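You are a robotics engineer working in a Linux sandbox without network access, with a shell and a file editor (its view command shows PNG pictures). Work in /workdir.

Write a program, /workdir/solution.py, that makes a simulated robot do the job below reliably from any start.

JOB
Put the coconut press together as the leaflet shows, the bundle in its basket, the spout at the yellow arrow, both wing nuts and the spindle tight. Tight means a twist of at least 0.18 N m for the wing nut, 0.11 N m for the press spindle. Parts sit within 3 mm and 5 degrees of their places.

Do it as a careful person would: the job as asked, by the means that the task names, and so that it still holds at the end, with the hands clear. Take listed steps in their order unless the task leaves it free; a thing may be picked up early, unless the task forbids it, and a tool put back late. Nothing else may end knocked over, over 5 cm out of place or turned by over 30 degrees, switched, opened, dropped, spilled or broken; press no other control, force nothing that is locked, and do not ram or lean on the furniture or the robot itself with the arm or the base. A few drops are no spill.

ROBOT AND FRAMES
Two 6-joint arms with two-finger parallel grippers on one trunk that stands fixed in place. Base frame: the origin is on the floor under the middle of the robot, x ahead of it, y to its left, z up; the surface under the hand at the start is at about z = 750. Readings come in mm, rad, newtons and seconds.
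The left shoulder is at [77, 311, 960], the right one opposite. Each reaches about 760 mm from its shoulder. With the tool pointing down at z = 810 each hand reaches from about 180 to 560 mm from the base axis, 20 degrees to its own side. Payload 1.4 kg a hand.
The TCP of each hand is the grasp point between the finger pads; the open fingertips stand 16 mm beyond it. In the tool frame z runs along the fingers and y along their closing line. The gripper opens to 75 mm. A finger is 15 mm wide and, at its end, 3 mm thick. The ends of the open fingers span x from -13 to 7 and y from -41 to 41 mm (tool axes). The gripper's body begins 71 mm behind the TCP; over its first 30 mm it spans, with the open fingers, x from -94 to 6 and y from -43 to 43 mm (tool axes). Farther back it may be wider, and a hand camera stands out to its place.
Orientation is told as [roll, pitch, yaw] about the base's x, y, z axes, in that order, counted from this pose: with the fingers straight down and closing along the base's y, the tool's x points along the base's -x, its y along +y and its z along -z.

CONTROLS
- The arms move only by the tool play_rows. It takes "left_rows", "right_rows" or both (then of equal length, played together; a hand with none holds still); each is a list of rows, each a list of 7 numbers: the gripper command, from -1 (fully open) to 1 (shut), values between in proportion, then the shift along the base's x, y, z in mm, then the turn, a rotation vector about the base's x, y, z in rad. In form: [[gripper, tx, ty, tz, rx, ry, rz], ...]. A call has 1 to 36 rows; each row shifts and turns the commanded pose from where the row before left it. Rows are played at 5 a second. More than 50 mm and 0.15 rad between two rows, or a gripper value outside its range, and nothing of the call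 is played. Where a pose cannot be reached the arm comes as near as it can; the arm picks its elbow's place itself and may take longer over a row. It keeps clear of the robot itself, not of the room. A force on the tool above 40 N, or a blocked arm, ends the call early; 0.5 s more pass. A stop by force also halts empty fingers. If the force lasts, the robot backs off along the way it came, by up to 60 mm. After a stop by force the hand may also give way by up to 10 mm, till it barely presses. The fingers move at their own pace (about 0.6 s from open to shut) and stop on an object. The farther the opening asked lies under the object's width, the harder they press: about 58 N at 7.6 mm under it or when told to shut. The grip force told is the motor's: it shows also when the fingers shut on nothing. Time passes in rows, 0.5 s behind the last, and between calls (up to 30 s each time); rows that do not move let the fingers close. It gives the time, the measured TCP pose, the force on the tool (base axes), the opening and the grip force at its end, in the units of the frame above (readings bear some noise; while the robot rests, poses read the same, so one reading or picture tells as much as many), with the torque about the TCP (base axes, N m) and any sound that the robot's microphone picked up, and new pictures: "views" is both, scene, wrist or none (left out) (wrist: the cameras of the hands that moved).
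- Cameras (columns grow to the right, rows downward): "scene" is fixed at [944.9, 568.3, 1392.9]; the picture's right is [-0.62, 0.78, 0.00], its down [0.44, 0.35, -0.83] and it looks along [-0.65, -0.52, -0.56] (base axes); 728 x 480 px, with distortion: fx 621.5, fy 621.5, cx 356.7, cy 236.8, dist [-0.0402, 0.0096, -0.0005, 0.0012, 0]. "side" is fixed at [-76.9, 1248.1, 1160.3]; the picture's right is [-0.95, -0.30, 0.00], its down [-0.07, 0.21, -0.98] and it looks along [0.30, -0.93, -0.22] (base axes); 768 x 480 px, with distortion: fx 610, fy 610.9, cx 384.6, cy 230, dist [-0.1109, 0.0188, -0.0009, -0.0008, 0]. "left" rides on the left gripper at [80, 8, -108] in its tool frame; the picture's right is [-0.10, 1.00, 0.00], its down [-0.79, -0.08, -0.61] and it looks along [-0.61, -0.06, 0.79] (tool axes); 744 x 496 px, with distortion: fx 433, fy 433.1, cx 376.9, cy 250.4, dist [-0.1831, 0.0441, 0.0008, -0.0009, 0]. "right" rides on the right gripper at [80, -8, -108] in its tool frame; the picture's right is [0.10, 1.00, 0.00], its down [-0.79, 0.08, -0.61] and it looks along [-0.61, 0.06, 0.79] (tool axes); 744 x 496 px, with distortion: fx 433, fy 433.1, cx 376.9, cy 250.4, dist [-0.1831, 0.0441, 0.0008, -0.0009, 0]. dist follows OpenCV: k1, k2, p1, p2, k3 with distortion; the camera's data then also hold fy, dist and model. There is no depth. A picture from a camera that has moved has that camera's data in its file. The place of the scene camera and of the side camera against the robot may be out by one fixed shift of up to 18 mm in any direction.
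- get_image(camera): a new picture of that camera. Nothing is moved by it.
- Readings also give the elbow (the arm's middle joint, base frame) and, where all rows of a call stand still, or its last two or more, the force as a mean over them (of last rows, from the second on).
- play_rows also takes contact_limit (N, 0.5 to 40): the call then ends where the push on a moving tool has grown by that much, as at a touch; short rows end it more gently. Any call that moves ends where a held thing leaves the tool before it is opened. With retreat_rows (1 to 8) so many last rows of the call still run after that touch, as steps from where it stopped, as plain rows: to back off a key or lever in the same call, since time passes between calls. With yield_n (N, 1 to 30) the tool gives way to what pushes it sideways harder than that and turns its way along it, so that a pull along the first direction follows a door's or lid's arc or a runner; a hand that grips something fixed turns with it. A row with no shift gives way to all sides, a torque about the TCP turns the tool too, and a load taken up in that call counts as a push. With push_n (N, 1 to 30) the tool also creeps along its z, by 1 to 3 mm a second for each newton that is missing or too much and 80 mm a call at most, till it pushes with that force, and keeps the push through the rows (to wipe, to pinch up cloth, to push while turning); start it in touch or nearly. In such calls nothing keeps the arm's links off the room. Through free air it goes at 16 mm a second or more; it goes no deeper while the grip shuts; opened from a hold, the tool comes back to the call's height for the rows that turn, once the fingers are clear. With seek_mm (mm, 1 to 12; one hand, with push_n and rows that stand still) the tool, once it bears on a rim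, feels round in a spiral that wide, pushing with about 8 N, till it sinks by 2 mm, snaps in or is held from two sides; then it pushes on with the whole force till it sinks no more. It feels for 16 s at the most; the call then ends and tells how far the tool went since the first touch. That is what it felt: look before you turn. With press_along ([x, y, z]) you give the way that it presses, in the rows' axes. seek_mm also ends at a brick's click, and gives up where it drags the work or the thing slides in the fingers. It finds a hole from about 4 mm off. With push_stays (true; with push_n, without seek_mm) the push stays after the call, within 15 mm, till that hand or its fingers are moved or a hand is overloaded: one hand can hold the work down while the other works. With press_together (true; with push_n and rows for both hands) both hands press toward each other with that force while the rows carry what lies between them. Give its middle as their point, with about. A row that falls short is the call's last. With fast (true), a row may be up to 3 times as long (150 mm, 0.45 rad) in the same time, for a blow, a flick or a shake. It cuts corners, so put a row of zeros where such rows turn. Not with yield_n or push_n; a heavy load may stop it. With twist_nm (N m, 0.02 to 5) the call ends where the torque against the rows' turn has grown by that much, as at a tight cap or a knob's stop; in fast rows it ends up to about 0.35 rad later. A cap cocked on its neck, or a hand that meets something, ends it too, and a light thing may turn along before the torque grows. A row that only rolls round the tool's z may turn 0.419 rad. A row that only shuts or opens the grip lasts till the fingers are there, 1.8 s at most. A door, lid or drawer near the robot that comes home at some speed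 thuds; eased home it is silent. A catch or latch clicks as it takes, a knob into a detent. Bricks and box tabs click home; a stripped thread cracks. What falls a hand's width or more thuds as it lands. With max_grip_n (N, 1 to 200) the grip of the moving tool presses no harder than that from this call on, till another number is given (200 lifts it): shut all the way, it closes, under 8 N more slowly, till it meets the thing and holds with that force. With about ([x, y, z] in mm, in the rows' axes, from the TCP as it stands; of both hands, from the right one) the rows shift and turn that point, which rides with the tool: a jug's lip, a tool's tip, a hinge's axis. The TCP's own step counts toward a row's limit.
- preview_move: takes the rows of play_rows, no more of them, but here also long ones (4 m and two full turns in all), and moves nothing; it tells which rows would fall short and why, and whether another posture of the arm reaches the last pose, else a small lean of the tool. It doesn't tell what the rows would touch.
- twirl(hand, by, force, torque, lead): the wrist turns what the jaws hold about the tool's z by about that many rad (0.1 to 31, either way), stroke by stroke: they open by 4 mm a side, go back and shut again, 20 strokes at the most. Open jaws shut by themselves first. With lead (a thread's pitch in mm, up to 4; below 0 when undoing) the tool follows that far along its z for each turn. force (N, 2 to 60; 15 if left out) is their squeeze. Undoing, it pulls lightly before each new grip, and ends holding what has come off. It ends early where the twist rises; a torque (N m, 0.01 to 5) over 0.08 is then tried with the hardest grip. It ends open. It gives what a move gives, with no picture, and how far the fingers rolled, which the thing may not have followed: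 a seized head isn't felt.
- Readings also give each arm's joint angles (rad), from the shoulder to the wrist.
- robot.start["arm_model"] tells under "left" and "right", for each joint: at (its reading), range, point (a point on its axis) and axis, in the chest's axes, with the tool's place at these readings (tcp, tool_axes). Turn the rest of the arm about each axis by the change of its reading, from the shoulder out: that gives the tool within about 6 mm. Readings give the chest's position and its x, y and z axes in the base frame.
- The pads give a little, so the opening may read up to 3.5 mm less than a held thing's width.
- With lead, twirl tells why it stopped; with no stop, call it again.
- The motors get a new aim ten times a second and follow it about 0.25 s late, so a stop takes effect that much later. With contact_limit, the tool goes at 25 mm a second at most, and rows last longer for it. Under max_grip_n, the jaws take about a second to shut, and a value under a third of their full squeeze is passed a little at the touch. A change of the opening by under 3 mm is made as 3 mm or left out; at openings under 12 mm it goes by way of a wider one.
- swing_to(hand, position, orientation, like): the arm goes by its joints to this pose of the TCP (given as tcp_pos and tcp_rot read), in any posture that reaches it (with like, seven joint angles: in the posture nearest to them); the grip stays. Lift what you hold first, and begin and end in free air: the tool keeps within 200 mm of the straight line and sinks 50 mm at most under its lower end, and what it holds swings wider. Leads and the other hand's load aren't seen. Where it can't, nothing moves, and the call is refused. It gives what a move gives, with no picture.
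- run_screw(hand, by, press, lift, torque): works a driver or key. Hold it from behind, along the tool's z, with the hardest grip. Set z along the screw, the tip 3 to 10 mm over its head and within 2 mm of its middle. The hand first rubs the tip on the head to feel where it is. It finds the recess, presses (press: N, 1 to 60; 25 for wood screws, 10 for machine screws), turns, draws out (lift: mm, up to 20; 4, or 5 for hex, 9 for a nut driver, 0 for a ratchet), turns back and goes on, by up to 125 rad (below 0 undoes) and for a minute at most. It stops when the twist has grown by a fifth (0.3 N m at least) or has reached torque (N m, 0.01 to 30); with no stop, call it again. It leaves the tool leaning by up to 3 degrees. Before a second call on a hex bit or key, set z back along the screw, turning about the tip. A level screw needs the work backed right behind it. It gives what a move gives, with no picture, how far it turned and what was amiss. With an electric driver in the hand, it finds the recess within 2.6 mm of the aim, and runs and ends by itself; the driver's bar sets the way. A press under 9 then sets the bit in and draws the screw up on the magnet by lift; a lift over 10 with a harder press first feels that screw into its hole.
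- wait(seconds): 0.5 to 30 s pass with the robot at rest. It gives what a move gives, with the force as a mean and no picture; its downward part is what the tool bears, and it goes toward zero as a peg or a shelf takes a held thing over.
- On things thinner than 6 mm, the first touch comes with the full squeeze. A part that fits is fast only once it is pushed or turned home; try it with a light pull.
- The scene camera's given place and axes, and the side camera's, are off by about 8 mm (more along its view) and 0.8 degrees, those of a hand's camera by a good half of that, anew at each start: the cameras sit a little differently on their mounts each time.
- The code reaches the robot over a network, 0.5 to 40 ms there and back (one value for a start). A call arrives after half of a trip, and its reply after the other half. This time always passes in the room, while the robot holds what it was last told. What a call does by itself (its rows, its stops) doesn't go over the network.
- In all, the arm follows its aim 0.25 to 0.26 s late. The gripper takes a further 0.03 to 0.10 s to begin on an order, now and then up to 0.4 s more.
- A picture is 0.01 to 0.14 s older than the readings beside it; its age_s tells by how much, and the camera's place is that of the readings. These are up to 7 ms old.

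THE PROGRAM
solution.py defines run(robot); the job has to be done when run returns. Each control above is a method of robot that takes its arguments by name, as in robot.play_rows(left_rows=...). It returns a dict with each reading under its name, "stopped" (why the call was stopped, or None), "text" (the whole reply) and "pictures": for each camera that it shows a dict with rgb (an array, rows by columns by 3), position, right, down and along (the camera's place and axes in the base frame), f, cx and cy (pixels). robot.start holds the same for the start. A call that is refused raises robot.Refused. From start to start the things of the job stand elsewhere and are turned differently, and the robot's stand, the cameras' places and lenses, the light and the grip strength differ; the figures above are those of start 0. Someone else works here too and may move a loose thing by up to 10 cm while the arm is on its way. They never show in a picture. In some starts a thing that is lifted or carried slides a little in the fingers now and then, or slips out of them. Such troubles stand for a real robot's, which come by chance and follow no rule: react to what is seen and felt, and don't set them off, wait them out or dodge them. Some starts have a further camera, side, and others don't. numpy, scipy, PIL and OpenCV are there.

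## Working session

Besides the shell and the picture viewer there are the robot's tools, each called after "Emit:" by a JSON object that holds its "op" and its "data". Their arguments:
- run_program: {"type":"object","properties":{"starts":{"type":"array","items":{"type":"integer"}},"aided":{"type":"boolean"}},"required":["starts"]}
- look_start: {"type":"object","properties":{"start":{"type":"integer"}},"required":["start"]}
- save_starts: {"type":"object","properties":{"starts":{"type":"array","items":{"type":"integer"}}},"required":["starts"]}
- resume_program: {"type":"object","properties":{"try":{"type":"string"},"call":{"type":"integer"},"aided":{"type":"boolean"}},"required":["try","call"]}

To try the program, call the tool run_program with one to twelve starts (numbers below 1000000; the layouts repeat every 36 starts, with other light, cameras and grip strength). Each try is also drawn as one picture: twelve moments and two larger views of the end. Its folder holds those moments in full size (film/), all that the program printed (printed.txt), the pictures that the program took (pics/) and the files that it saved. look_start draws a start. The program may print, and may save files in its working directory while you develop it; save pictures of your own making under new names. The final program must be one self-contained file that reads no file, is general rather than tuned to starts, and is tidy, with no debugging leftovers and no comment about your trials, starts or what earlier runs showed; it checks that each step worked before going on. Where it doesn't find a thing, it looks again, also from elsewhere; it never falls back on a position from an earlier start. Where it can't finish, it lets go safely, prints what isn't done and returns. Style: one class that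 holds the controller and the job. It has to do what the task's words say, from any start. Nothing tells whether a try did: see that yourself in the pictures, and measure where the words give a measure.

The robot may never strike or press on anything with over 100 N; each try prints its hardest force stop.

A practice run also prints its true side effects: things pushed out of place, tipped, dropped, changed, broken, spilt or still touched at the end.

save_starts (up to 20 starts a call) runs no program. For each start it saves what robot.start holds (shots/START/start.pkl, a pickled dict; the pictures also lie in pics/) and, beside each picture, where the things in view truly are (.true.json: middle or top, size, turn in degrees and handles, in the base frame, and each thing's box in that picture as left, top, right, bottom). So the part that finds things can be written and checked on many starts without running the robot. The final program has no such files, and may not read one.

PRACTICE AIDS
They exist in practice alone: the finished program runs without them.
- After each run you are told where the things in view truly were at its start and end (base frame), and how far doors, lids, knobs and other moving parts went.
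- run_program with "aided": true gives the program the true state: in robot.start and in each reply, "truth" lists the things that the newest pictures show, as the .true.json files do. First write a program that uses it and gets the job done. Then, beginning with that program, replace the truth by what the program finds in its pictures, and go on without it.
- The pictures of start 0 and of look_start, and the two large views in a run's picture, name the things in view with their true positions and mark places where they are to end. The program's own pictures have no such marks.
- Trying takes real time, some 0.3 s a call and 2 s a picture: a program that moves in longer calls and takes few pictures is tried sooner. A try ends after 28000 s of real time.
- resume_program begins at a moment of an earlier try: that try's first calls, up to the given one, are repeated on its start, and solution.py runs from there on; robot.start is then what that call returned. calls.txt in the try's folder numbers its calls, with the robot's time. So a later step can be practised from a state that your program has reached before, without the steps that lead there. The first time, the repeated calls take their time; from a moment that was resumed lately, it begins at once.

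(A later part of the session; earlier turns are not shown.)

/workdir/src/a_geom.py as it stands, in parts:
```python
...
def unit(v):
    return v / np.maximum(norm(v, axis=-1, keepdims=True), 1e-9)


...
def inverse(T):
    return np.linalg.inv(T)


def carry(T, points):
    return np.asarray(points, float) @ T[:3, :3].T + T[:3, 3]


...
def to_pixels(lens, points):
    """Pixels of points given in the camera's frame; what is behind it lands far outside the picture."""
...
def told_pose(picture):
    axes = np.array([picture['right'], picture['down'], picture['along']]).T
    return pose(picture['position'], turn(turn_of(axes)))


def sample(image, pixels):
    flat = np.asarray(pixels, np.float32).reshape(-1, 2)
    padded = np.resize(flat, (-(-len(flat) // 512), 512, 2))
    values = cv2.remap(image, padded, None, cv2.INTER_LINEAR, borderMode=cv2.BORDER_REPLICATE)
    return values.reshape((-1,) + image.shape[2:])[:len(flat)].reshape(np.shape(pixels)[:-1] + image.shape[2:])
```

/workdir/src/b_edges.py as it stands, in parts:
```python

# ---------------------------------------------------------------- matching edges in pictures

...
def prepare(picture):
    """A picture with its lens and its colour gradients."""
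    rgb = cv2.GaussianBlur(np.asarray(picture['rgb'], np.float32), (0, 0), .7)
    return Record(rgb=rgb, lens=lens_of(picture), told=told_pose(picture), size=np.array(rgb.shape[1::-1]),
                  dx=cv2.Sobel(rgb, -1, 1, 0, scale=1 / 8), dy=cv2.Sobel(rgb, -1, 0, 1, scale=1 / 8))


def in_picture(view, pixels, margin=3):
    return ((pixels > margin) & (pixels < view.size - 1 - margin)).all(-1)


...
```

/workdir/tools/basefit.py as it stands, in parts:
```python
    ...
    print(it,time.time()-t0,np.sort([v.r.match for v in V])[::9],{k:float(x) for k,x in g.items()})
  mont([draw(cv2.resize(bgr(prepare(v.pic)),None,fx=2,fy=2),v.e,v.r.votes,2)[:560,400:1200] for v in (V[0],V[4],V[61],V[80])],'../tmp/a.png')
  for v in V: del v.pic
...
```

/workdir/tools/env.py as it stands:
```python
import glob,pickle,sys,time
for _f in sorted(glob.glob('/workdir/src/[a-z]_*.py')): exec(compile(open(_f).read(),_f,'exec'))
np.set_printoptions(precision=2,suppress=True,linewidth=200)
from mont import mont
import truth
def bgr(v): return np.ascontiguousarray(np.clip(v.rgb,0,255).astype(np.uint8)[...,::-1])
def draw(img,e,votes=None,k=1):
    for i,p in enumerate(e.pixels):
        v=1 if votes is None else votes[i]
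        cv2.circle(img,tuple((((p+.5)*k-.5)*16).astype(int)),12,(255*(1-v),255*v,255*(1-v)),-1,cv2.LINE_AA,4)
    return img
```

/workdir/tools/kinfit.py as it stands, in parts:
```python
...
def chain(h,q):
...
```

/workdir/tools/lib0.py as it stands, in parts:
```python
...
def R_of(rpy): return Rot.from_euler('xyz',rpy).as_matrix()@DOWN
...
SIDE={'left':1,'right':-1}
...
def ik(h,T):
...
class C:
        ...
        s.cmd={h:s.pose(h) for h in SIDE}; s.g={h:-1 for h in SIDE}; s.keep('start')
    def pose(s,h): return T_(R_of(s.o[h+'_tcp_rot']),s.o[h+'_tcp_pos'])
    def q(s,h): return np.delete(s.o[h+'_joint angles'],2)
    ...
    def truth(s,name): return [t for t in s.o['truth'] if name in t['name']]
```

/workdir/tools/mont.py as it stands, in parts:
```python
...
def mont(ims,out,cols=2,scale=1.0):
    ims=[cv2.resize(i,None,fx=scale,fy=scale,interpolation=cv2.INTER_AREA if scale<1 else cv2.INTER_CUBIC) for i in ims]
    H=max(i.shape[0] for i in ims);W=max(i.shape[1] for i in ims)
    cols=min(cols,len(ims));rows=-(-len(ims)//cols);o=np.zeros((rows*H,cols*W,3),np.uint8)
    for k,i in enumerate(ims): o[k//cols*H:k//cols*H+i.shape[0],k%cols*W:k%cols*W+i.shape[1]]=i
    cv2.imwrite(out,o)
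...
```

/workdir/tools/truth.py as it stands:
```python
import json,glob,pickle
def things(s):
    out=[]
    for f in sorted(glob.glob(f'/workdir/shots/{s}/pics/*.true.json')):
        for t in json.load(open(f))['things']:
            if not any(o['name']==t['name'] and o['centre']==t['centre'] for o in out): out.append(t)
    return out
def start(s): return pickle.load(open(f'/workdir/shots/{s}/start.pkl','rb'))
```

View /workdir/start0/pics/000_scene.png

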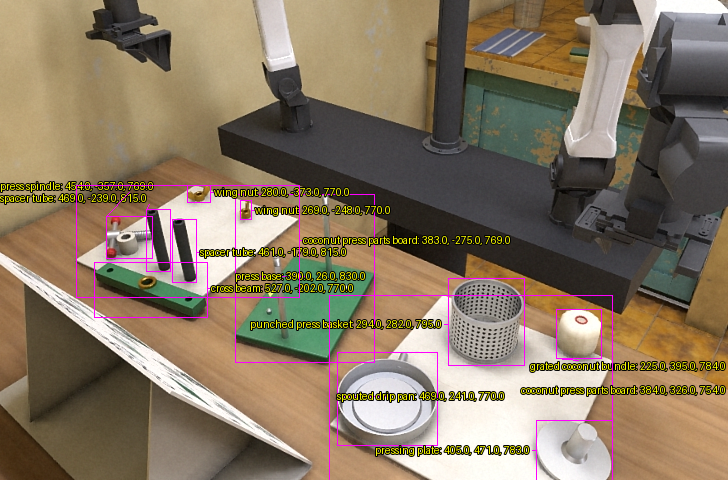

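```bash
cd /workdir; ls runs/004_start0/pics | head -80; cat tools/e2.py; cat tools/mont.py; cd tools; python3 -c "
import truth
for t in truth.things(0): print(t)
"
```

```text
000_left.json
000_left.png
000_right.json
000_right.png
000_scene.json
000_scene.png
000_side.json
000_side.png
001_left.json
001_left.png
002_left.json
002_left.png
003_left.json
003_left.png
005_left.json
005_left.png
006_left.json
006_left.png
007_left.json
007_left.png
010_right.json
010_right.png
011_right.json
011_right.png
013_right.json
013_right.png
014_right.json
014_right.png
def run(robot):
    c=C(robot)
    b=np.array(c.truth('base')[0]['centre'])-[0,0,50]
    rng=np.random.default_rng(1)
    for h in SIDE:
        c.jmove(h,ik(h,T_(R_of([0,-.2,0]),[330,330*SIDE[h],1020])))
    for h in SIDE:
        s=SIDE[h]
        home=ik(h,c.cmd[h])
        c.jmove(h,ik(h,T_(R_of([0,-1.2,0]),[450,330*s,1100])))
        for g in (-1,-.3,.4,1):
            c.grip(h,g,5,'wrist',tag='grip_'+h)
        c.grip(h,-1)
        c.jmove(h,home)
        n=0
        for _ in range(100000):
            yaw=rng.uniform(-3,3);az=rng.uniform(-3.14,3.14);tilt=rng.uniform(0,.7)
            R=rv(tilt*np.array([np.cos(az),np.sin(az),0]))@R_of([0,0,yaw]);Tc=T_(R)@CAM[h]
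            d=Tc[:3,:3]@[rng.uniform(-.2,.2),-.25,1];d/=np.linalg.norm(d)
            T=T_(R,b-rng.uniform(280,430)*d-Tc[:3,3]);q=ik(h,T)
            if not ok(q,.06) or T[2,3]<965 or d[2]>-.6 or T[0,3]>b[0]+100: continue
            q0=ik(h,c.cmd[h])
            if min(fk(h,q0+(q-q0)*u)[2,3] for u in np.linspace(0,1,12))<955: continue
            c.jmove(h,q,'wrist',tag='base_'+h);n+=1
            if n==18: break
        c.jmove(h,home)
    c.save()
import cv2,numpy as np,sys
def mont(ims,out,cols=2,scale=1.0):
    ims=[cv2.resize(i,None,fx=scale,fy=scale,interpolation=cv2.INTER_AREA if scale<1 else cv2.INTER_CUBIC) for i in ims]
    H=max(i.shape[0] for i in ims);W=max(i.shape[1] for i in ims)
    cols=min(cols,len(ims));rows=-(-len(ims)//cols);o=np.zeros((rows*H,cols*W,3),np.uint8)
    for k,i in enumerate(ims): o[k//cols*H:k//cols*H+i.shape[0],k%cols*W:k%cols*W+i.shape[1]]=i
    cv2.imwrite(out,o)
if __name__=='__main__':
    ims=[]
    for f in sys.argv[4:]:
        i=cv2.imread(f);cv2.putText(i,f.split('/')[-1],(5,20),0,.7,(255,0,255),2);ims.append(i)
    mont(ims,sys.argv[1],int(sys.argv[2]),float(sys.argv[3]))
{'name': 'press base', 'centre': [390.0, 26.0, 830.0], 'size': [210.0, 150.0, 161.0], 'yaw': 18.0, 'tilt': 0, 'foot_top_z': [750.0, 911.0], 'box': [-15, 149, 98, 371]}
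{'name': 'spouted drip pan', 'centre': [469.0, 241.0, 770.0], 'size': [128.0, 153.0, 24.0], 'yaw': -70.0, 'tilt': 0, 'foot_top_z': [758.0, 782.0], 'box': [125, 233, 228, 344]}
{'name': 'punched press basket', 'centre': [294.0, 282.0, 795.0], 'size': [100.0, 100.0, 75.0], 'yaw': 101.0, 'tilt': 0, 'foot_top_z': [758.0, 833.0], 'box': [53, 52, 235, 226]}
{'name': 'grated coconut bundle', 'centre': [225.0, 395.0, 784.0], 'size': [56.0, 56.0, 52.0], 'yaw': -132.0, 'tilt': 0, 'foot_top_z': [758.0, 810.0], 'box': [237, -29, 338, 71]}
{'name': 'pressing plate', 'centre': [405.0, 471.0, 783.0], 'size': [90.0, 90.0, 51.0], 'yaw': 98.0, 'tilt': 10, 'foot_top_z': [749.0, 816.0], 'box': [356, 184, 457, 274]}
{'name': 'spacer tube', 'centre': [461.0, -179.0, 815.0], 'size': [20.0, 19.0, 114.0], 'yaw': -83.0, 'tilt': 0, 'foot_top_z': [758.0, 872.0]}
{'name': 'spacer tube', 'centre': [469.0, -239.0, 815.0], 'size': [20.0, 19.0, 114.0], 'yaw': -83.0, 'tilt': 0, 'foot_top_z': [758.0, 872.0]}
{'name': 'cross beam', 'centre': [527.0, -202.0, 770.0], 'size': [210.0, 32.0, 24.0], 'yaw': -79.0, 'tilt': 0, 'foot_top_z': [758.0, 782.0]}
{'name': 'wing nut', 'centre': [269.0, -248.0, 770.0], 'size': [50.0, 20.0, 24.0], 'yaw': -149.0, 'tilt': 0, 'foot_top_z': [758.0, 782.0]}
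{'name': 'wing nut', 'centre': [280.0, -373.0, 770.0], 'size': [50.0, 20.0, 24.0], 'yaw': 165.0, 'tilt': 0, 'foot_top_z': [758.0, 782.0]}
{'name': 'press spindle', 'centre': [454.0, -357.0, 769.0], 'size': [112.0, 24.0, 82.0], 'yaw': 51.0, 'tilt': 86, 'foot_top_z': [749.0, 788.0]}
{'name': 'coconut press parts board', 'centre': [384.0, 326.0, 754.0], 'size': [270.0, 310.0, 8.0], 'yaw': -86.0, 'tilt': 0, 'foot_top_z': [750.0, 758.0], 'box': [35, 0, 413, 334]}
{'name': 'coconut press parts board', 'centre': [383.0, -275.0, 769.0], 'size': [270.0, 310.0, 38.0], 'yaw': -83.0, 'tilt': 0, 'foot_top_z': [750.0, 788.0]}
```

```bash
cd /workdir; P=runs/004_start0/pics; python3 tools/mont.py tmp/a.png 2 1 $P/001_left.png $P/002_left.png $P/003_left.png $P/005_left.png $P/006_left.png $P/007_left.png;  python3 tools/mont.py tmp/b.png 2 1 $P/010_right.png $P/011_right.png $P/013_right.png $P/014_right.png
```

```text
(no output)
```

View /workdir/tmp/a.png

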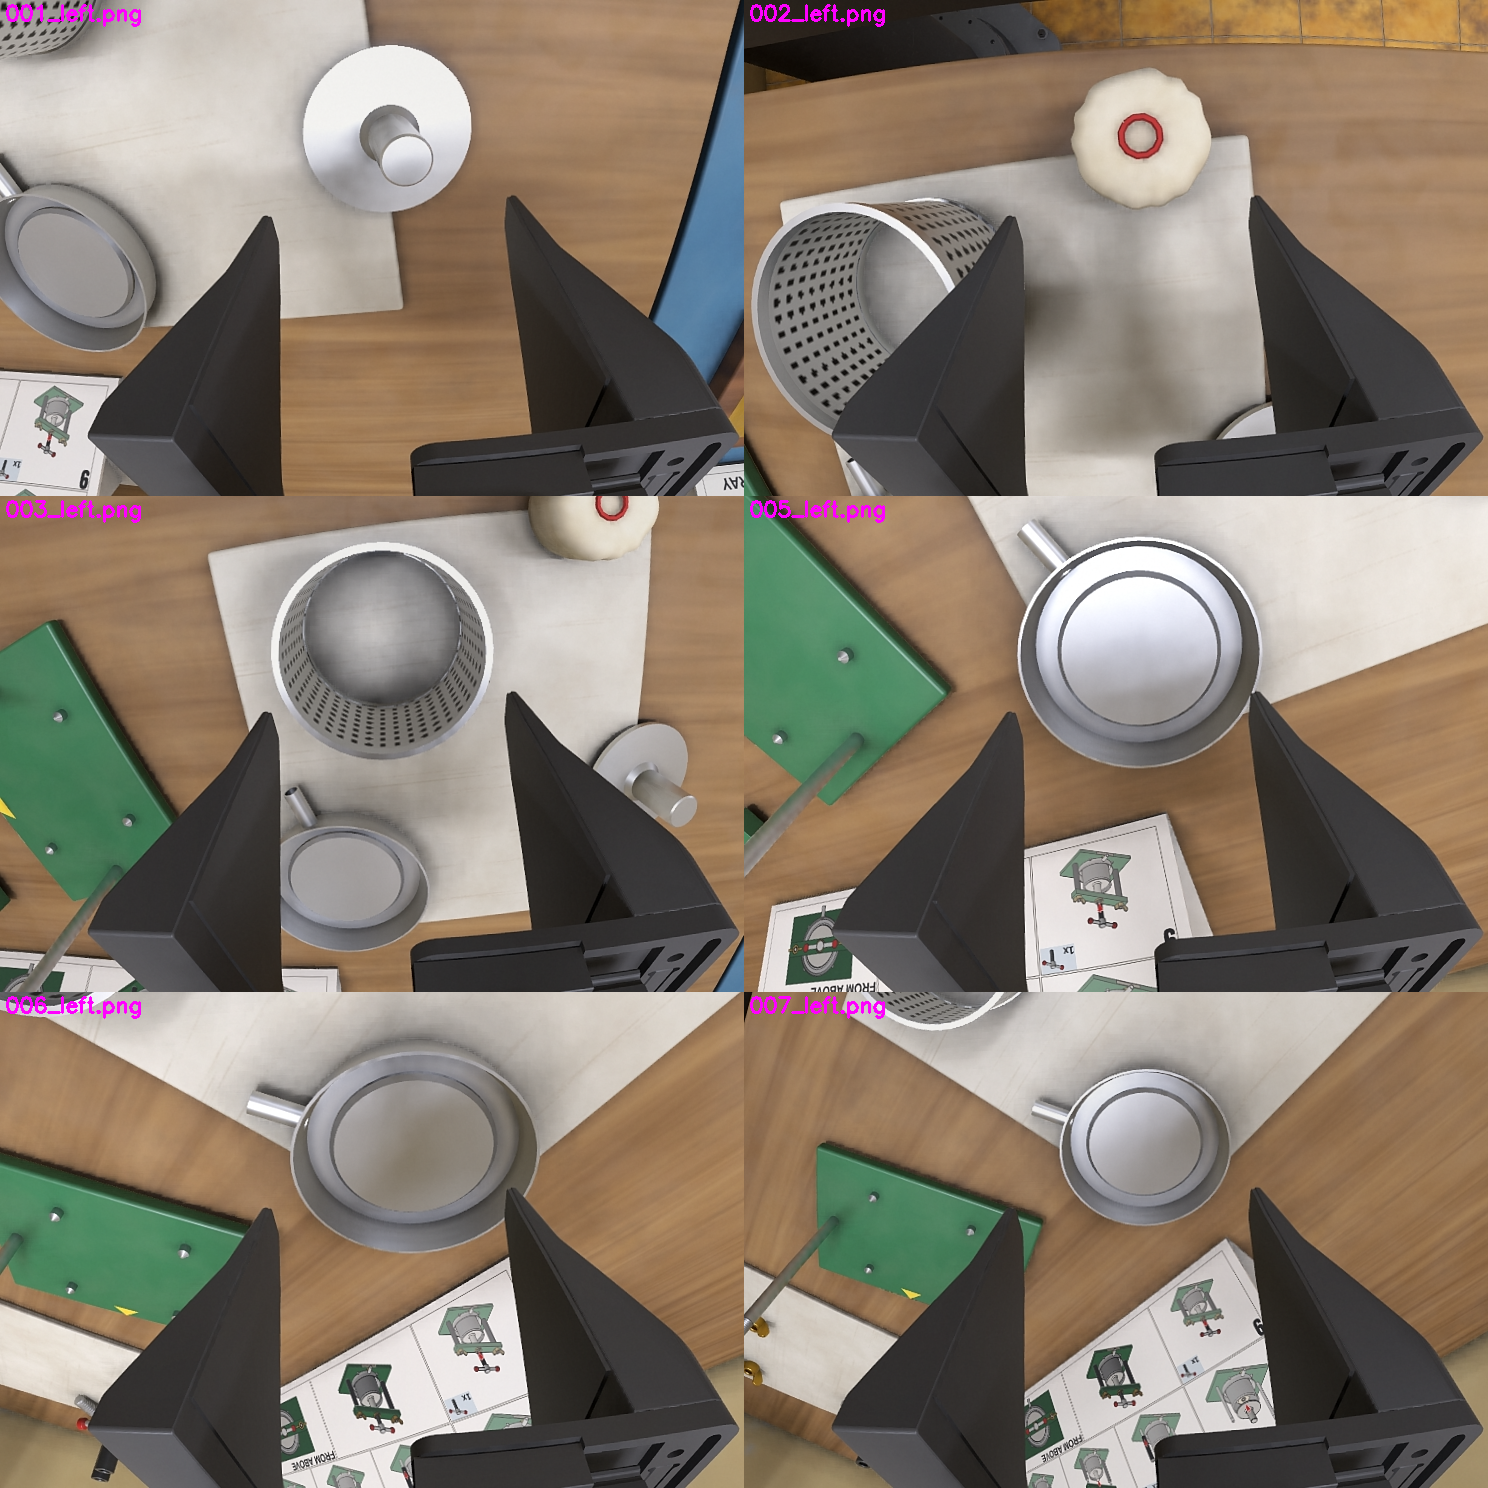

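View /workdir/tmp/b.png

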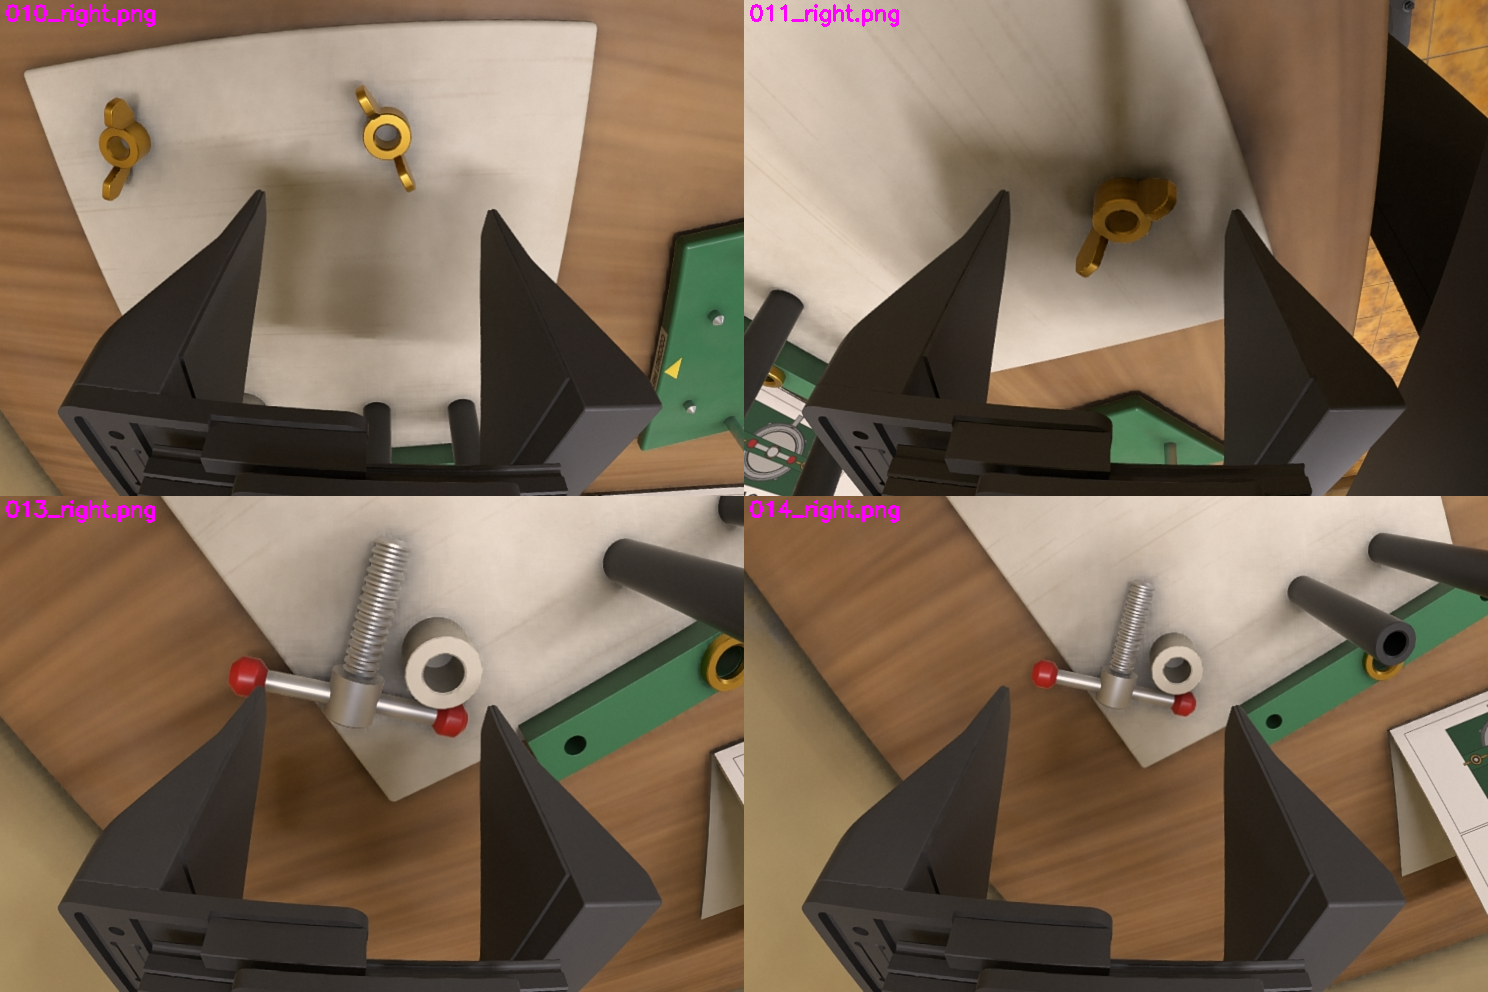

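```bash
cd /workdir/tools; cat > t.py <<'EOF'
from kinfit import *
import lib0
for run in ('005_start0','005_start1','005_start11','007_start0','007_start11'):
    L=pickle.load(open(f'../runs/{run}/log.pkl','rb'))
    for h in SIDE:
        E=[];D=[];TAU=[];DQ=[]
        for a,o in zip(L,L[1:]):
            if o['tag']!='base_'+h: continue
            q=lib0.ik(h,pose(o[h+'_tcp_pos'],lib0.R_of(o[h+'_tcp_rot'])));qc=lib0.ik(h,o['cmd'][h]);qp=lib0.ik(h,a['cmd'][h])
            E.append((qc-q)*1e3);DQ.append(qc-qp);TAU.append(chain(h,q)[3])
        E,DQ,TAU=map(np.array,(E,DQ,TAU));out=[]
        for j in range(6):
            m=np.abs(DQ[:,j])>.04;A=np.c_[np.sign(DQ[m,j]),np.ones(m.sum())];x=np.linalg.lstsq(A,E[m,j],rcond=None)[0]
            out.append('%5.1f%+5.1f±%.1f'%(*x,np.std(E[m,j]-A@x)))
        print(run,h[0],*out)
L=pickle.load(open(f'../runs/008_start0/log.pkl','rb'))
import re
seen=set()
for run in ('008_start0','004_start0','006_start0'):
  for o in pickle.load(open(f'../runs/{run}/log.pkl','rb'))[1:]:
    for l in o['text'].split('\n'):
        k=re.sub(r'[-\d.]+','',l)[:60]
        if k not in seen: seen.add(k);print(l[:600])
EOF
python3 t.py
```

```text
005_start0 l   3.1 +1.1±1.9  10.4 -0.2±3.3   8.1 -1.0±3.0   4.7 +0.7±3.3   6.0 +0.5±2.5   6.5 +0.1±2.4
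005_start0 r   2.5 -1.5±1.7   9.2 -1.9±4.3   6.4 +1.5±6.1   3.1 -0.4±4.1   6.5 -0.3±2.1   4.6 +0.5±2.5
005_start1 l   2.9 -1.5±2.0  10.2 +2.2±3.9   8.0 -3.5±4.9   5.2 -1.3±4.3   7.4 -0.8±2.0   6.1 -1.8±2.5
005_start1 r   2.8 +1.3±2.0   9.5 +2.5±3.0   9.5 -3.7±3.7   6.6 +0.1±3.3   7.5 +1.5±2.5   5.3 +0.9±3.4
005_start11 l   3.1 -1.3±1.3   8.9 -1.0±3.6   5.8 -1.7±4.1   3.0 -0.6±2.3   5.6 -1.0±2.5   5.8 -1.3±2.3
005_start11 r   2.4 +0.2±2.3  10.0 +1.0±3.1   7.7 -2.0±4.8   5.5 -0.9±3.1   6.4 +1.0±2.7   6.1 +0.5±2.6
007_start0 l   3.0 -0.5±3.5   7.7 -0.3±4.8   7.5 -2.4±5.0   5.2 +2.4±4.2   6.5 +0.1±3.8   5.3 +0.3±3.5
007_start0 r   2.7 -2.1±2.5   8.2 +0.4±4.3   8.2 -1.5±4.6   6.0 +0.6±4.2   7.1 -1.8±2.8   4.3 -0.4±3.4
007_start11 l   3.3 -3.0±3.9   6.7 +0.5±4.1   7.6 -1.8±4.4   5.3 +2.3±5.0   6.5 -1.8±3.7   6.3 -3.1±4.3
007_start11 r   2.6 +0.9±2.4   7.3 +2.5±4.3   8.6 -3.2±5.1   4.3 -1.8±6.2   6.5 +0.1±3.4   5.1 +0.3±5.9
t: 1.4
left_tcp_pos: [298.4, 450.4, 1015.6]
left_tcp_rot: [-0.005, -0.183, -0.002]
left_ft_force: [-0.2, 0.4, -2.4]
left_mean force: [-0.79, 0.13, -1.5]
left_wrist_torque: [0.01, -0.01, -0.02]
left_grip_width: 74.9
left_grip_force: 0.2
left_joint angles: [-0.541, 0.047, 0.0, 1.62, 1.321, 1.473, -0.536]
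left_elbow: [87.9, 317.1, 1224.0]
right_tcp_pos: [260.5, -469.2, 1026.7]
right_tcp_rot: [-0.012, 0.0, 0.0]
right_ft_force: [0.3, -0.2, 0.0]
right_mean force: [0.24, 0.0, 0.01]
right_wrist_torque: [-0.02, -0.03, 0.02]
right_grip_width: 74.9
right_grip_force: 0.0
right_joint angles: [-0.599, 0.103, 0.0, 1.531, 1.501, 1.581, -0.599]
right_elbow: [99.2, -327.0, 1222.9]
left joints allow a turn about the tool's z of: [1.571, -2.793]
chest position: [-0.0, 0.0, 960.1]
chest axes: [[1.0, 0.0, 0.0], [0.0, 1.0, 0.0], [0.0, 0.0, 1.0]]
right joints allow a turn about the tool's z of: [2.094, -2.094]
stopped in row 7 (right hand): the force on the tool changed by as much as was asked; the commanded pose now lies on the row's line, as far along as the tool got
```

```bash
cd /workdir/tools; cat > t.py <<'EOF'
from env import *
import collections
names=collections.Counter()
for s in range(36):
    T=truth.things(s)
    for t in T: names[t['name']]+=1
    B=sorted([t for t in T if 'board' in t['name']],key=lambda t:t['size'][2]);l,r=[np.array(b['centre'][:2]) for b in B]
    ey=unit(l-r);ex=np.array([ey[1],-ey[0]]);m=(l+r)/2;a=np.degrees(np.arctan2(ex[1],ex[0]))
    loc=lambda t:((np.array(t['centre'][:2])-m)@np.array([ex,ey]).T).round().astype(int).tolist()
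    g=lambda n:[t for t in T if n in t['name']]
    lf=g('leaflet')
    print(s,m.round().astype(int),'a%.0f'%a,'d%.0f'%norm(l-r),[int(b['yaw']+90-a) for b in B],'base',loc(g('base')[0]),int(g('base')[0]['yaw']),'leaf',[(loc(t),int(t['yaw']+90-a)) for t in lf],'sp',loc(g('spindle')[0]),int(g('spindle')[0]['yaw']),'bm',loc(g('beam')[0]),int(g('beam')[0]['yaw']))
print(names)
EOF
python3 t.py
```

```text
0 [384  26] a-0 d601 [4, 7] base [6, 1] 18 leaf [] sp [71, -382] 51 bm [144, -227] -79
1 [330  -6] a-1 d643 [10, 0] base [26, -26] -84 leaf [([320, 29], 0)] sp [160, -294] -68 bm [-92, -452] -172
2 [403  93] a1 d598 [-4, 0] base [-44, -23] -83 leaf [] sp [109, -345] 80 bm [-15, -299] -89
3 [420 -96] a-1 d575 [0, -1] base [49, -3] -36 leaf [([317, -5], 3)] sp [24, -428] 119 bm [-15, -287] -93
4 [386 -46] a3 d620 [-4, -9] base [34, 4] -174 leaf [] sp [103, -401] -6 bm [-14, -307] -96
5 [476  98] a1 d575 [1, -1] base [2, -21] 177 leaf [] sp [34, -398] 131 bm [-100, -415] -168
6 [ 441 -124] a-2 d597 [2, 2] base [-4, 9] -57 leaf [] sp [153, -401] 126 bm [20, -311] 109
7 [418  26] a-1 d611 [0, 1] base [80, 12] -50 leaf [] sp [169, -405] -117 bm [-15, -306] -89
8 [534  97] a2 d627 [1, 1] base [-21, -4] 40 leaf [] sp [43, -454] -92 bm [-38, -413] -94
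9 [434 -33] a-3 d609 [8, -4] base [-21, 27] -175 leaf [] sp [139, -397] 63 bm [-157, -201] -107
10 [526   2] a-0 d625 [7, 0] base [-43, -31] -15 leaf [] sp [66, -428] 71 bm [-89, -344] -94
11 [380 -11] a-1 d686 [3, 4] base [-12, -7] 77 leaf [] sp [143, -408] -7 bm [-23, -399] 97
12 [342 -44] a-2 d648 [9, 0] base [-44, -18] -136 leaf [([305, -70], -4)] sp [83, -338] -91 bm [-53, -209] -15
13 [372  57] a0 d600 [0, -5] base [70, 1] -37 leaf [([325, -59], 3)] sp [151, -441] -155 bm [-15, -299] -95
14 [367  30] a1 d632 [0, 2] base [-9, 16] -36 leaf [([328, 1], -2)] sp [145, -405] -14 bm [-15, -317] -87
15 [478 103] a-7 d532 [2, 4] base [-36, 16] -5 leaf [] sp [121, -381] 9 bm [-15, -268] -92Traceback (most recent call last):
  File "/workdir/tools/t.py", line 7, in <module>
    B=sorted([t for t in T if 'board' in t['name']],key=lambda t:t['size'][2]);l,r=[np.array(b['centre'][:2]) for b in B]
                                                                               ^^^
ValueError: not enough values to unpack (expected 2, got 1)
```

```bash
cd /workdir/tools; sed -i 's/for s in range(36):/for s in range(17,36):/' t.py; python3 t.py; python3 -c "
import truth
for t in truth.things(16): print(t['name'],t['centre'],t['yaw'])
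"; cd ..; python3 tools/mont.py tmp/a.png 2 1 shots/16/pics/*scene.png shots/16/pics/*side.png shots/16/pics/*left.png shots/16/pics/*right.png
```

```text
17 [378 102] a1 d571 [0, -4] base [-51, 2] -74 leaf [([324, -20], 0)] sp [149, -316] -85 bm [26, -383] 85
18 [484  38] a0 d675 [-6, -4] base [-19, 6] 0 leaf [] sp [14, -434] 72 bm [-45, -268] 176
19 [478 -35] a-1 d628 [6, -10] base [64, -23] -176 leaf [] sp [-21, -355] -19 bm [9, -459] -178
20 [426  87] a0 d632 [2, -2] base [48, 0] -90 leaf [] sp [169, -351] -176 bm [-9, -242] -87
21 [477  30] a-2 d611 [0, 2] base [0, 7] -11 leaf [] sp [138, -369] -7 bm [42, -240] 92
22 [ 478 -145] a-2 d586 [-9, 3] base [-3, -19] 11 leaf [] sp [182, -317] -130 bm [19, -302] -90
23 [476  30] a-0 d584 [-2, 0] base [62, -20] 176 leaf [] sp [84, -390] 68 bm [-80, -430] 7
24 [360 -74] a-1 d623 [1, 4] base [0, -4] 97 leaf [([326, -5], 8)] sp [130, -427] 87 bm [35, -387] -82
25 [379  24] a-3 d593 [2, 4] base [22, -19] 21 leaf [([314, 33], 3)] sp [135, -302] 91 bm [-27, -433] -177
26 [381  38] a1 d597 [-1, 2] base [-23, 6] -173 leaf [([294, -73], -2)] sp [118, -425] -123 bm [-57, -260] -108
27 [370  40] a0 d629 [-4, 10] base [47, 5] -93 leaf [([328, -62], -3)] sp [152, -387] -4 bm [-19, -249] -71
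28 [430  42] a-6 d578 [6, 5] base [11, -18] -24 leaf [] sp [144, -303] 107 bm [-15, -291] -90
29 [456  16] a-2 d537 [3, -3] base [-62, -8] -170 leaf [] sp [94, -313] 53 bm [-11, -336] -112
30 [364 -68] a-1 d582 [0, 0] base [66, 7] -59 leaf [([320, 40], 6)] sp [181, -243] -57 bm [-15, -291] -91
31 [478 -86] a1 d646 [0, 12] base [83, 14] 9 leaf [] sp [133, -392] 8 bm [-28, -265] -101
32 [475  38] a-0 d599 [0, 0] base [93, -42] -1 leaf [] sp [60, -384] -166 bm [161, -344] -81
33 [468 -50] a0 d632 [0, -6] base [-26, -9] 125 leaf [] sp [151, -310] -95 bm [125, -449] 23
34 [435  27] a-0 d614 [2, 6] base [72, -18] 80 leaf [] sp [44, -266] 6 bm [120, -433] 56
35 [425 -36] a-4 d555 [-1, 0] base [-25, -4] 165 leaf [] sp [154, -284] -30 bm [-15, -278] -94
Counter({'spacer tube': 38, 'wing nut': 38, 'coconut press parts board': 38, 'press base': 19, 'spouted drip pan': 19, 'punched press basket': 19, 'grated coconut bundle': 19, 'pressing plate': 19, 'cross beam': 19, 'press spindle': 19, 'coconut press leaflet': 6})
press base [402.0, -311.0, 830.0] 141.0
spouted drip pan [629.0, -136.0, 770.0] 155.0
punched press basket [455.0, -59.0, 795.0] -117.0
grated coconut bundle [576.0, 146.0, 781.0] 6.0
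pressing plate [726.0, 28.0, 782.0] -38.0
spacer tube [312.0, -469.0, 815.0] -133.0
spacer tube [271.0, -512.0, 815.0] -133.0
cross beam [120.0, -608.0, 767.0] -42.0
wing nut [202.0, -505.0, 770.0] -84.0
press spindle [202.0, -578.0, 799.0] -43.0
coconut press parts board [188.0, -468.0, 769.0] -133.0
coconut press leaflet [562.0, -548.0, 883.0] -141.0
```

View /workdir/tmp/a.png

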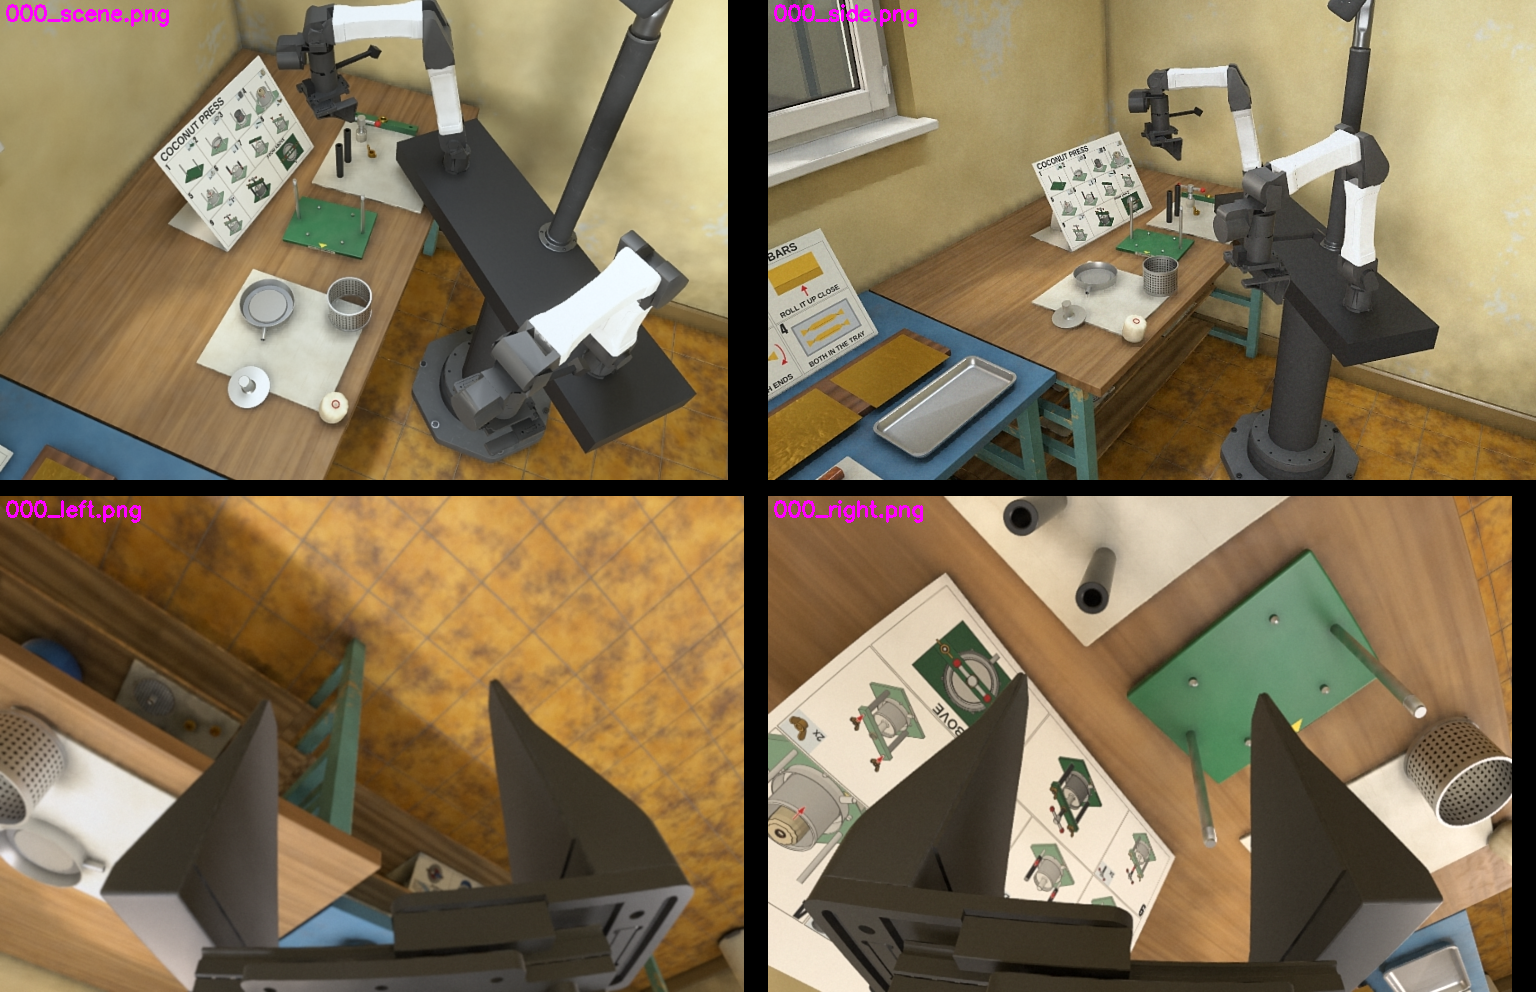

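```bash
cd /workdir/tools; cat > t.py <<'EOF'
from env import *
ims=[]
xs=np.arange(800,50,-2.5);ys=np.arange(750,-750,-2.5)
G=np.stack([*np.meshgrid(xs,ys,indexing='ij'),np.full((len(xs),len(ys)),750.)],-1)
for s in (8,10,5,22,1,12,18,19,23,31,32,15):
    st=truth.start(s);v=prepare(st['pictures']['scene'])
    px=to_pixels(v.lens,carry(inverse(v.told),G));im=sample(v.rgb,px)*in_picture(v,px)[...,None]
    im=np.ascontiguousarray(im.astype(np.uint8)[...,::-1])
    for x in (200,300,400): cv2.line(im,(0,int((800-x)/2.5)),(600,int((800-x)/2.5)),(255,0,255),1)
    cv2.putText(im,str(s),(5,20),0,.7,(255,0,255),2);ims.append(im)
mont(ims,'../tmp/a.png',3)
EOF
python3 t.py
```

```text
(no output)
```

View /workdir/tmp/a.png

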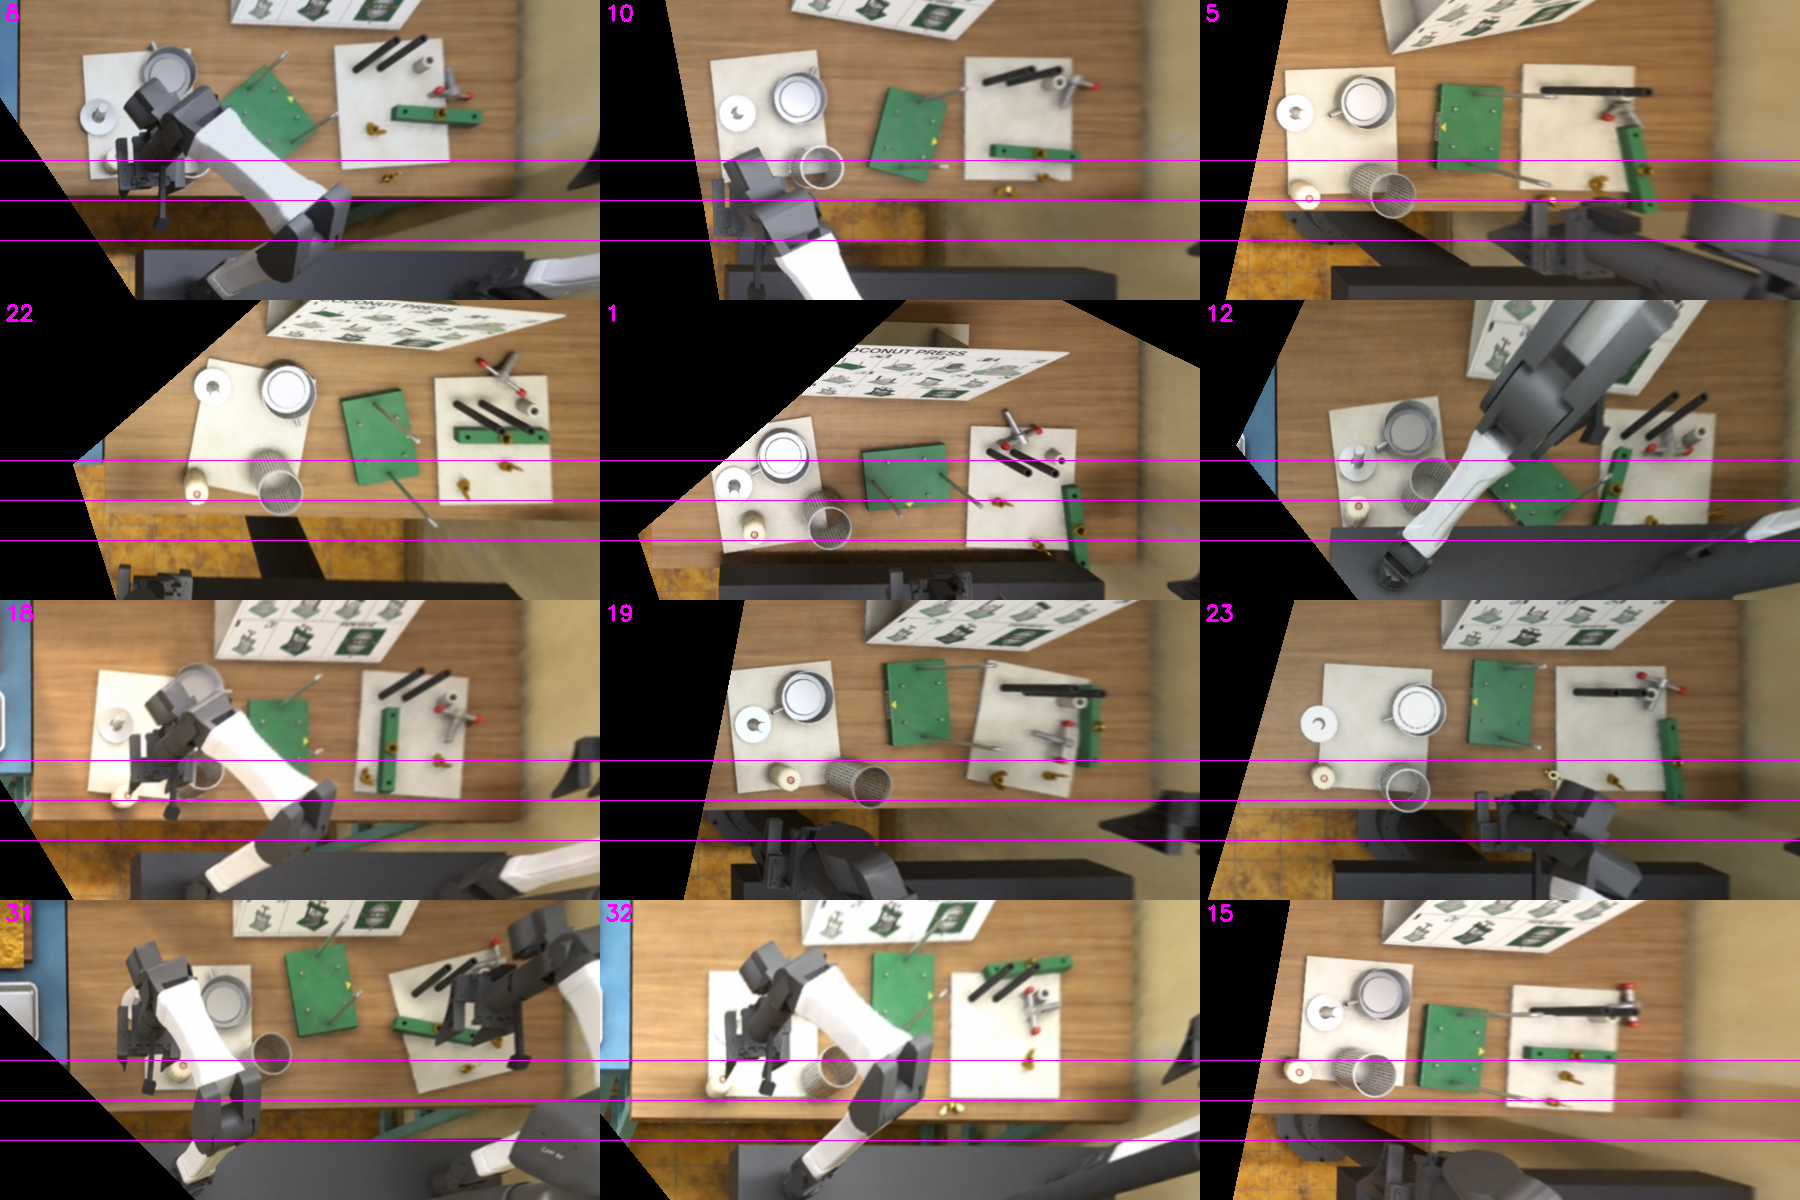

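```bash
cd /workdir/tools; cat > t.py <<'EOF'
from kinfit import *
import lib0
np.set_printoptions(precision=2,suppress=True,linewidth=200)
E=[];TQ=[]
for run in ('005_start0','005_start1','007_start11','008_start0','006_start0'):
    L=pickle.load(open(f'../runs/{run}/log.pkl','rb'))
    for h in SIDE:
        E=[];TQ=[]
        for a,o in zip(L,L[1:]):
            if np.allclose(a['cmd'][h],o['cmd'][h]) or h+'_mean force' not in o: continue
            q=lib0.ik(h,pose(o[h+'_tcp_pos'],lib0.R_of(o[h+'_tcp_rot'])));qc=lib0.ik(h,o['cmd'][h])
            P,A,t,tau=chain(h,q);J=np.hstack([np.cross(A,t-P)*1e-3,A]).T
            E.append(qc-q);TQ.append(-J.T@np.r_[o[h+'_ft_force'],o[h+'_wrist_torque']])
        if len(E)<6: continue
        E,TQ=np.array(E),np.array(TQ);out=[]
        for j in range(6):
            x=np.polyfit(E[:,j],TQ[:,j],1);out.append('%6.1f%+5.2f±%.2f(%.2f)'%(*x,np.std(TQ[:,j]-np.polyval(x,E[:,j])),TQ[:,j].std()))
        print(run,h[0],len(E),*out)
w=0
for s in range(36):
    o=truth.start(s)
    for h in SIDE:
        T=pose(o[h+'_tcp_pos'],lib0.R_of(o[h+'_tcp_rot']));w=max(w,np.abs(lib0.ik(h,T)-np.delete(o[h+'_joint angles'],2)).max())
    if s<3: print(o['chest position'],(inverse(T)@told_pose(o['pictures'][h]))[:3].ravel(),o['pictures'][h].keys())
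print(w)
EOF
python3 t.py
```

```text
005_start0 l 22   14.1-0.09±0.23(0.24)   -8.1-0.02±0.22(0.23)   50.1-0.04±0.33(0.54)  -41.3-0.08±0.32(0.39)    2.7-0.01±0.07(0.07)    6.0+0.00±0.06(0.07)
005_start0 r 22   -0.4-0.04±0.21(0.21)  -16.8-0.04±0.26(0.31)   62.0-0.03±0.48(0.70)  -43.8-0.06±0.44(0.50)    3.5+0.00±0.07(0.07)    2.6+0.00±0.08(0.08)
005_start1 l 22   36.5+0.02±0.24(0.27)  -11.3-0.13±0.20(0.23)   65.2+0.05±0.35(0.69)  -27.2-0.07±0.48(0.51)   -4.5-0.01±0.11(0.12)    4.4-0.01±0.08(0.09)
005_start1 r 22    8.4-0.06±0.24(0.24)  -16.4+0.00±0.16(0.23)   54.1+0.12±0.34(0.61)  -28.2-0.04±0.35(0.40)   -2.3+0.00±0.10(0.10)    2.0+0.01±0.07(0.07)
007_start11 l 57   19.1+0.06±0.23(0.25)   -1.3-0.02±0.27(0.27)   46.1+0.03±0.34(0.52)    0.6-0.03±0.31(0.31)   -4.3-0.01±0.12(0.12)    3.2+0.01±0.06(0.06)
007_start11 r 58   13.3-0.02±0.24(0.25)  -14.2-0.03±0.22(0.25)   47.3+0.07±0.43(0.63)   -9.8-0.03±0.40(0.40)    0.9+0.02±0.10(0.10)   -0.1+0.00±0.07(0.07)
008_start0 r 20   80.4+0.26±0.28(1.35)   41.9+0.33±0.86(1.65)   63.2+0.24±0.62(1.17)   14.5+0.13±0.41(0.80)   13.3-0.01±0.11(0.32)    8.1+0.01±0.03(0.08)
006_start0 r 8   78.8-0.12±0.16(0.20)  -39.5+0.18±0.12(0.20)  207.0+0.29±0.26(0.51) -130.9-0.41±0.28(0.36)   47.7-0.15±0.06(0.09)   17.2-0.05±0.03(0.06)
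[-0.0, 0.0, 960.1] [   0.1    -0.79   -0.61   80.39    1.      0.08    0.06   -8.36    0.     -0.61    0.79 -108.61] dict_keys(['position', 'right', 'down', 'along', 'f', 'cx', 'cy', 'fy', 'dist', 'model', 'age_s', 'rgb'])
[-0.0, -0.2, 959.9] [   0.1    -0.79   -0.61   79.21    1.      0.08    0.06   -8.32   -0.     -0.61    0.79 -108.39] dict_keys(['position', 'right', 'down', 'along', 'f', 'cx', 'cy', 'fy', 'dist', 'model', 'age_s', 'rgb'])
[-0.0, -0.0, 960.0] [   0.1    -0.79   -0.61   80.59    1.      0.08    0.06   -7.66   -0.     -0.61    0.79 -108.62] dict_keys(['position', 'right', 'down', 'along', 'f', 'cx', 'cy', 'fy', 'dist', 'model', 'age_s', 'rgb'])
0.002874920516509505
```

```bash
cd /workdir/tools; cat > t.py <<'EOF'
from env import *
P='../runs/004_start0/pics/'
def c(n,x,y,r): return cv2.resize(cv2.imread(P+n+'.png')[max(y-r,0):y+r,max(x-r,0):x+r],(500,500),interpolation=cv2.INTER_CUBIC)
mont([c('011_right',380,225,65),c('010_right',385,138,62),c('013_right',350,140,130),c('003_left',645,275,65),c('006_left',310,140,80),c('013_right',680,180,62)],'../tmp/a.png',3)
EOF
python3 t.py
```

```text
(no output)
```

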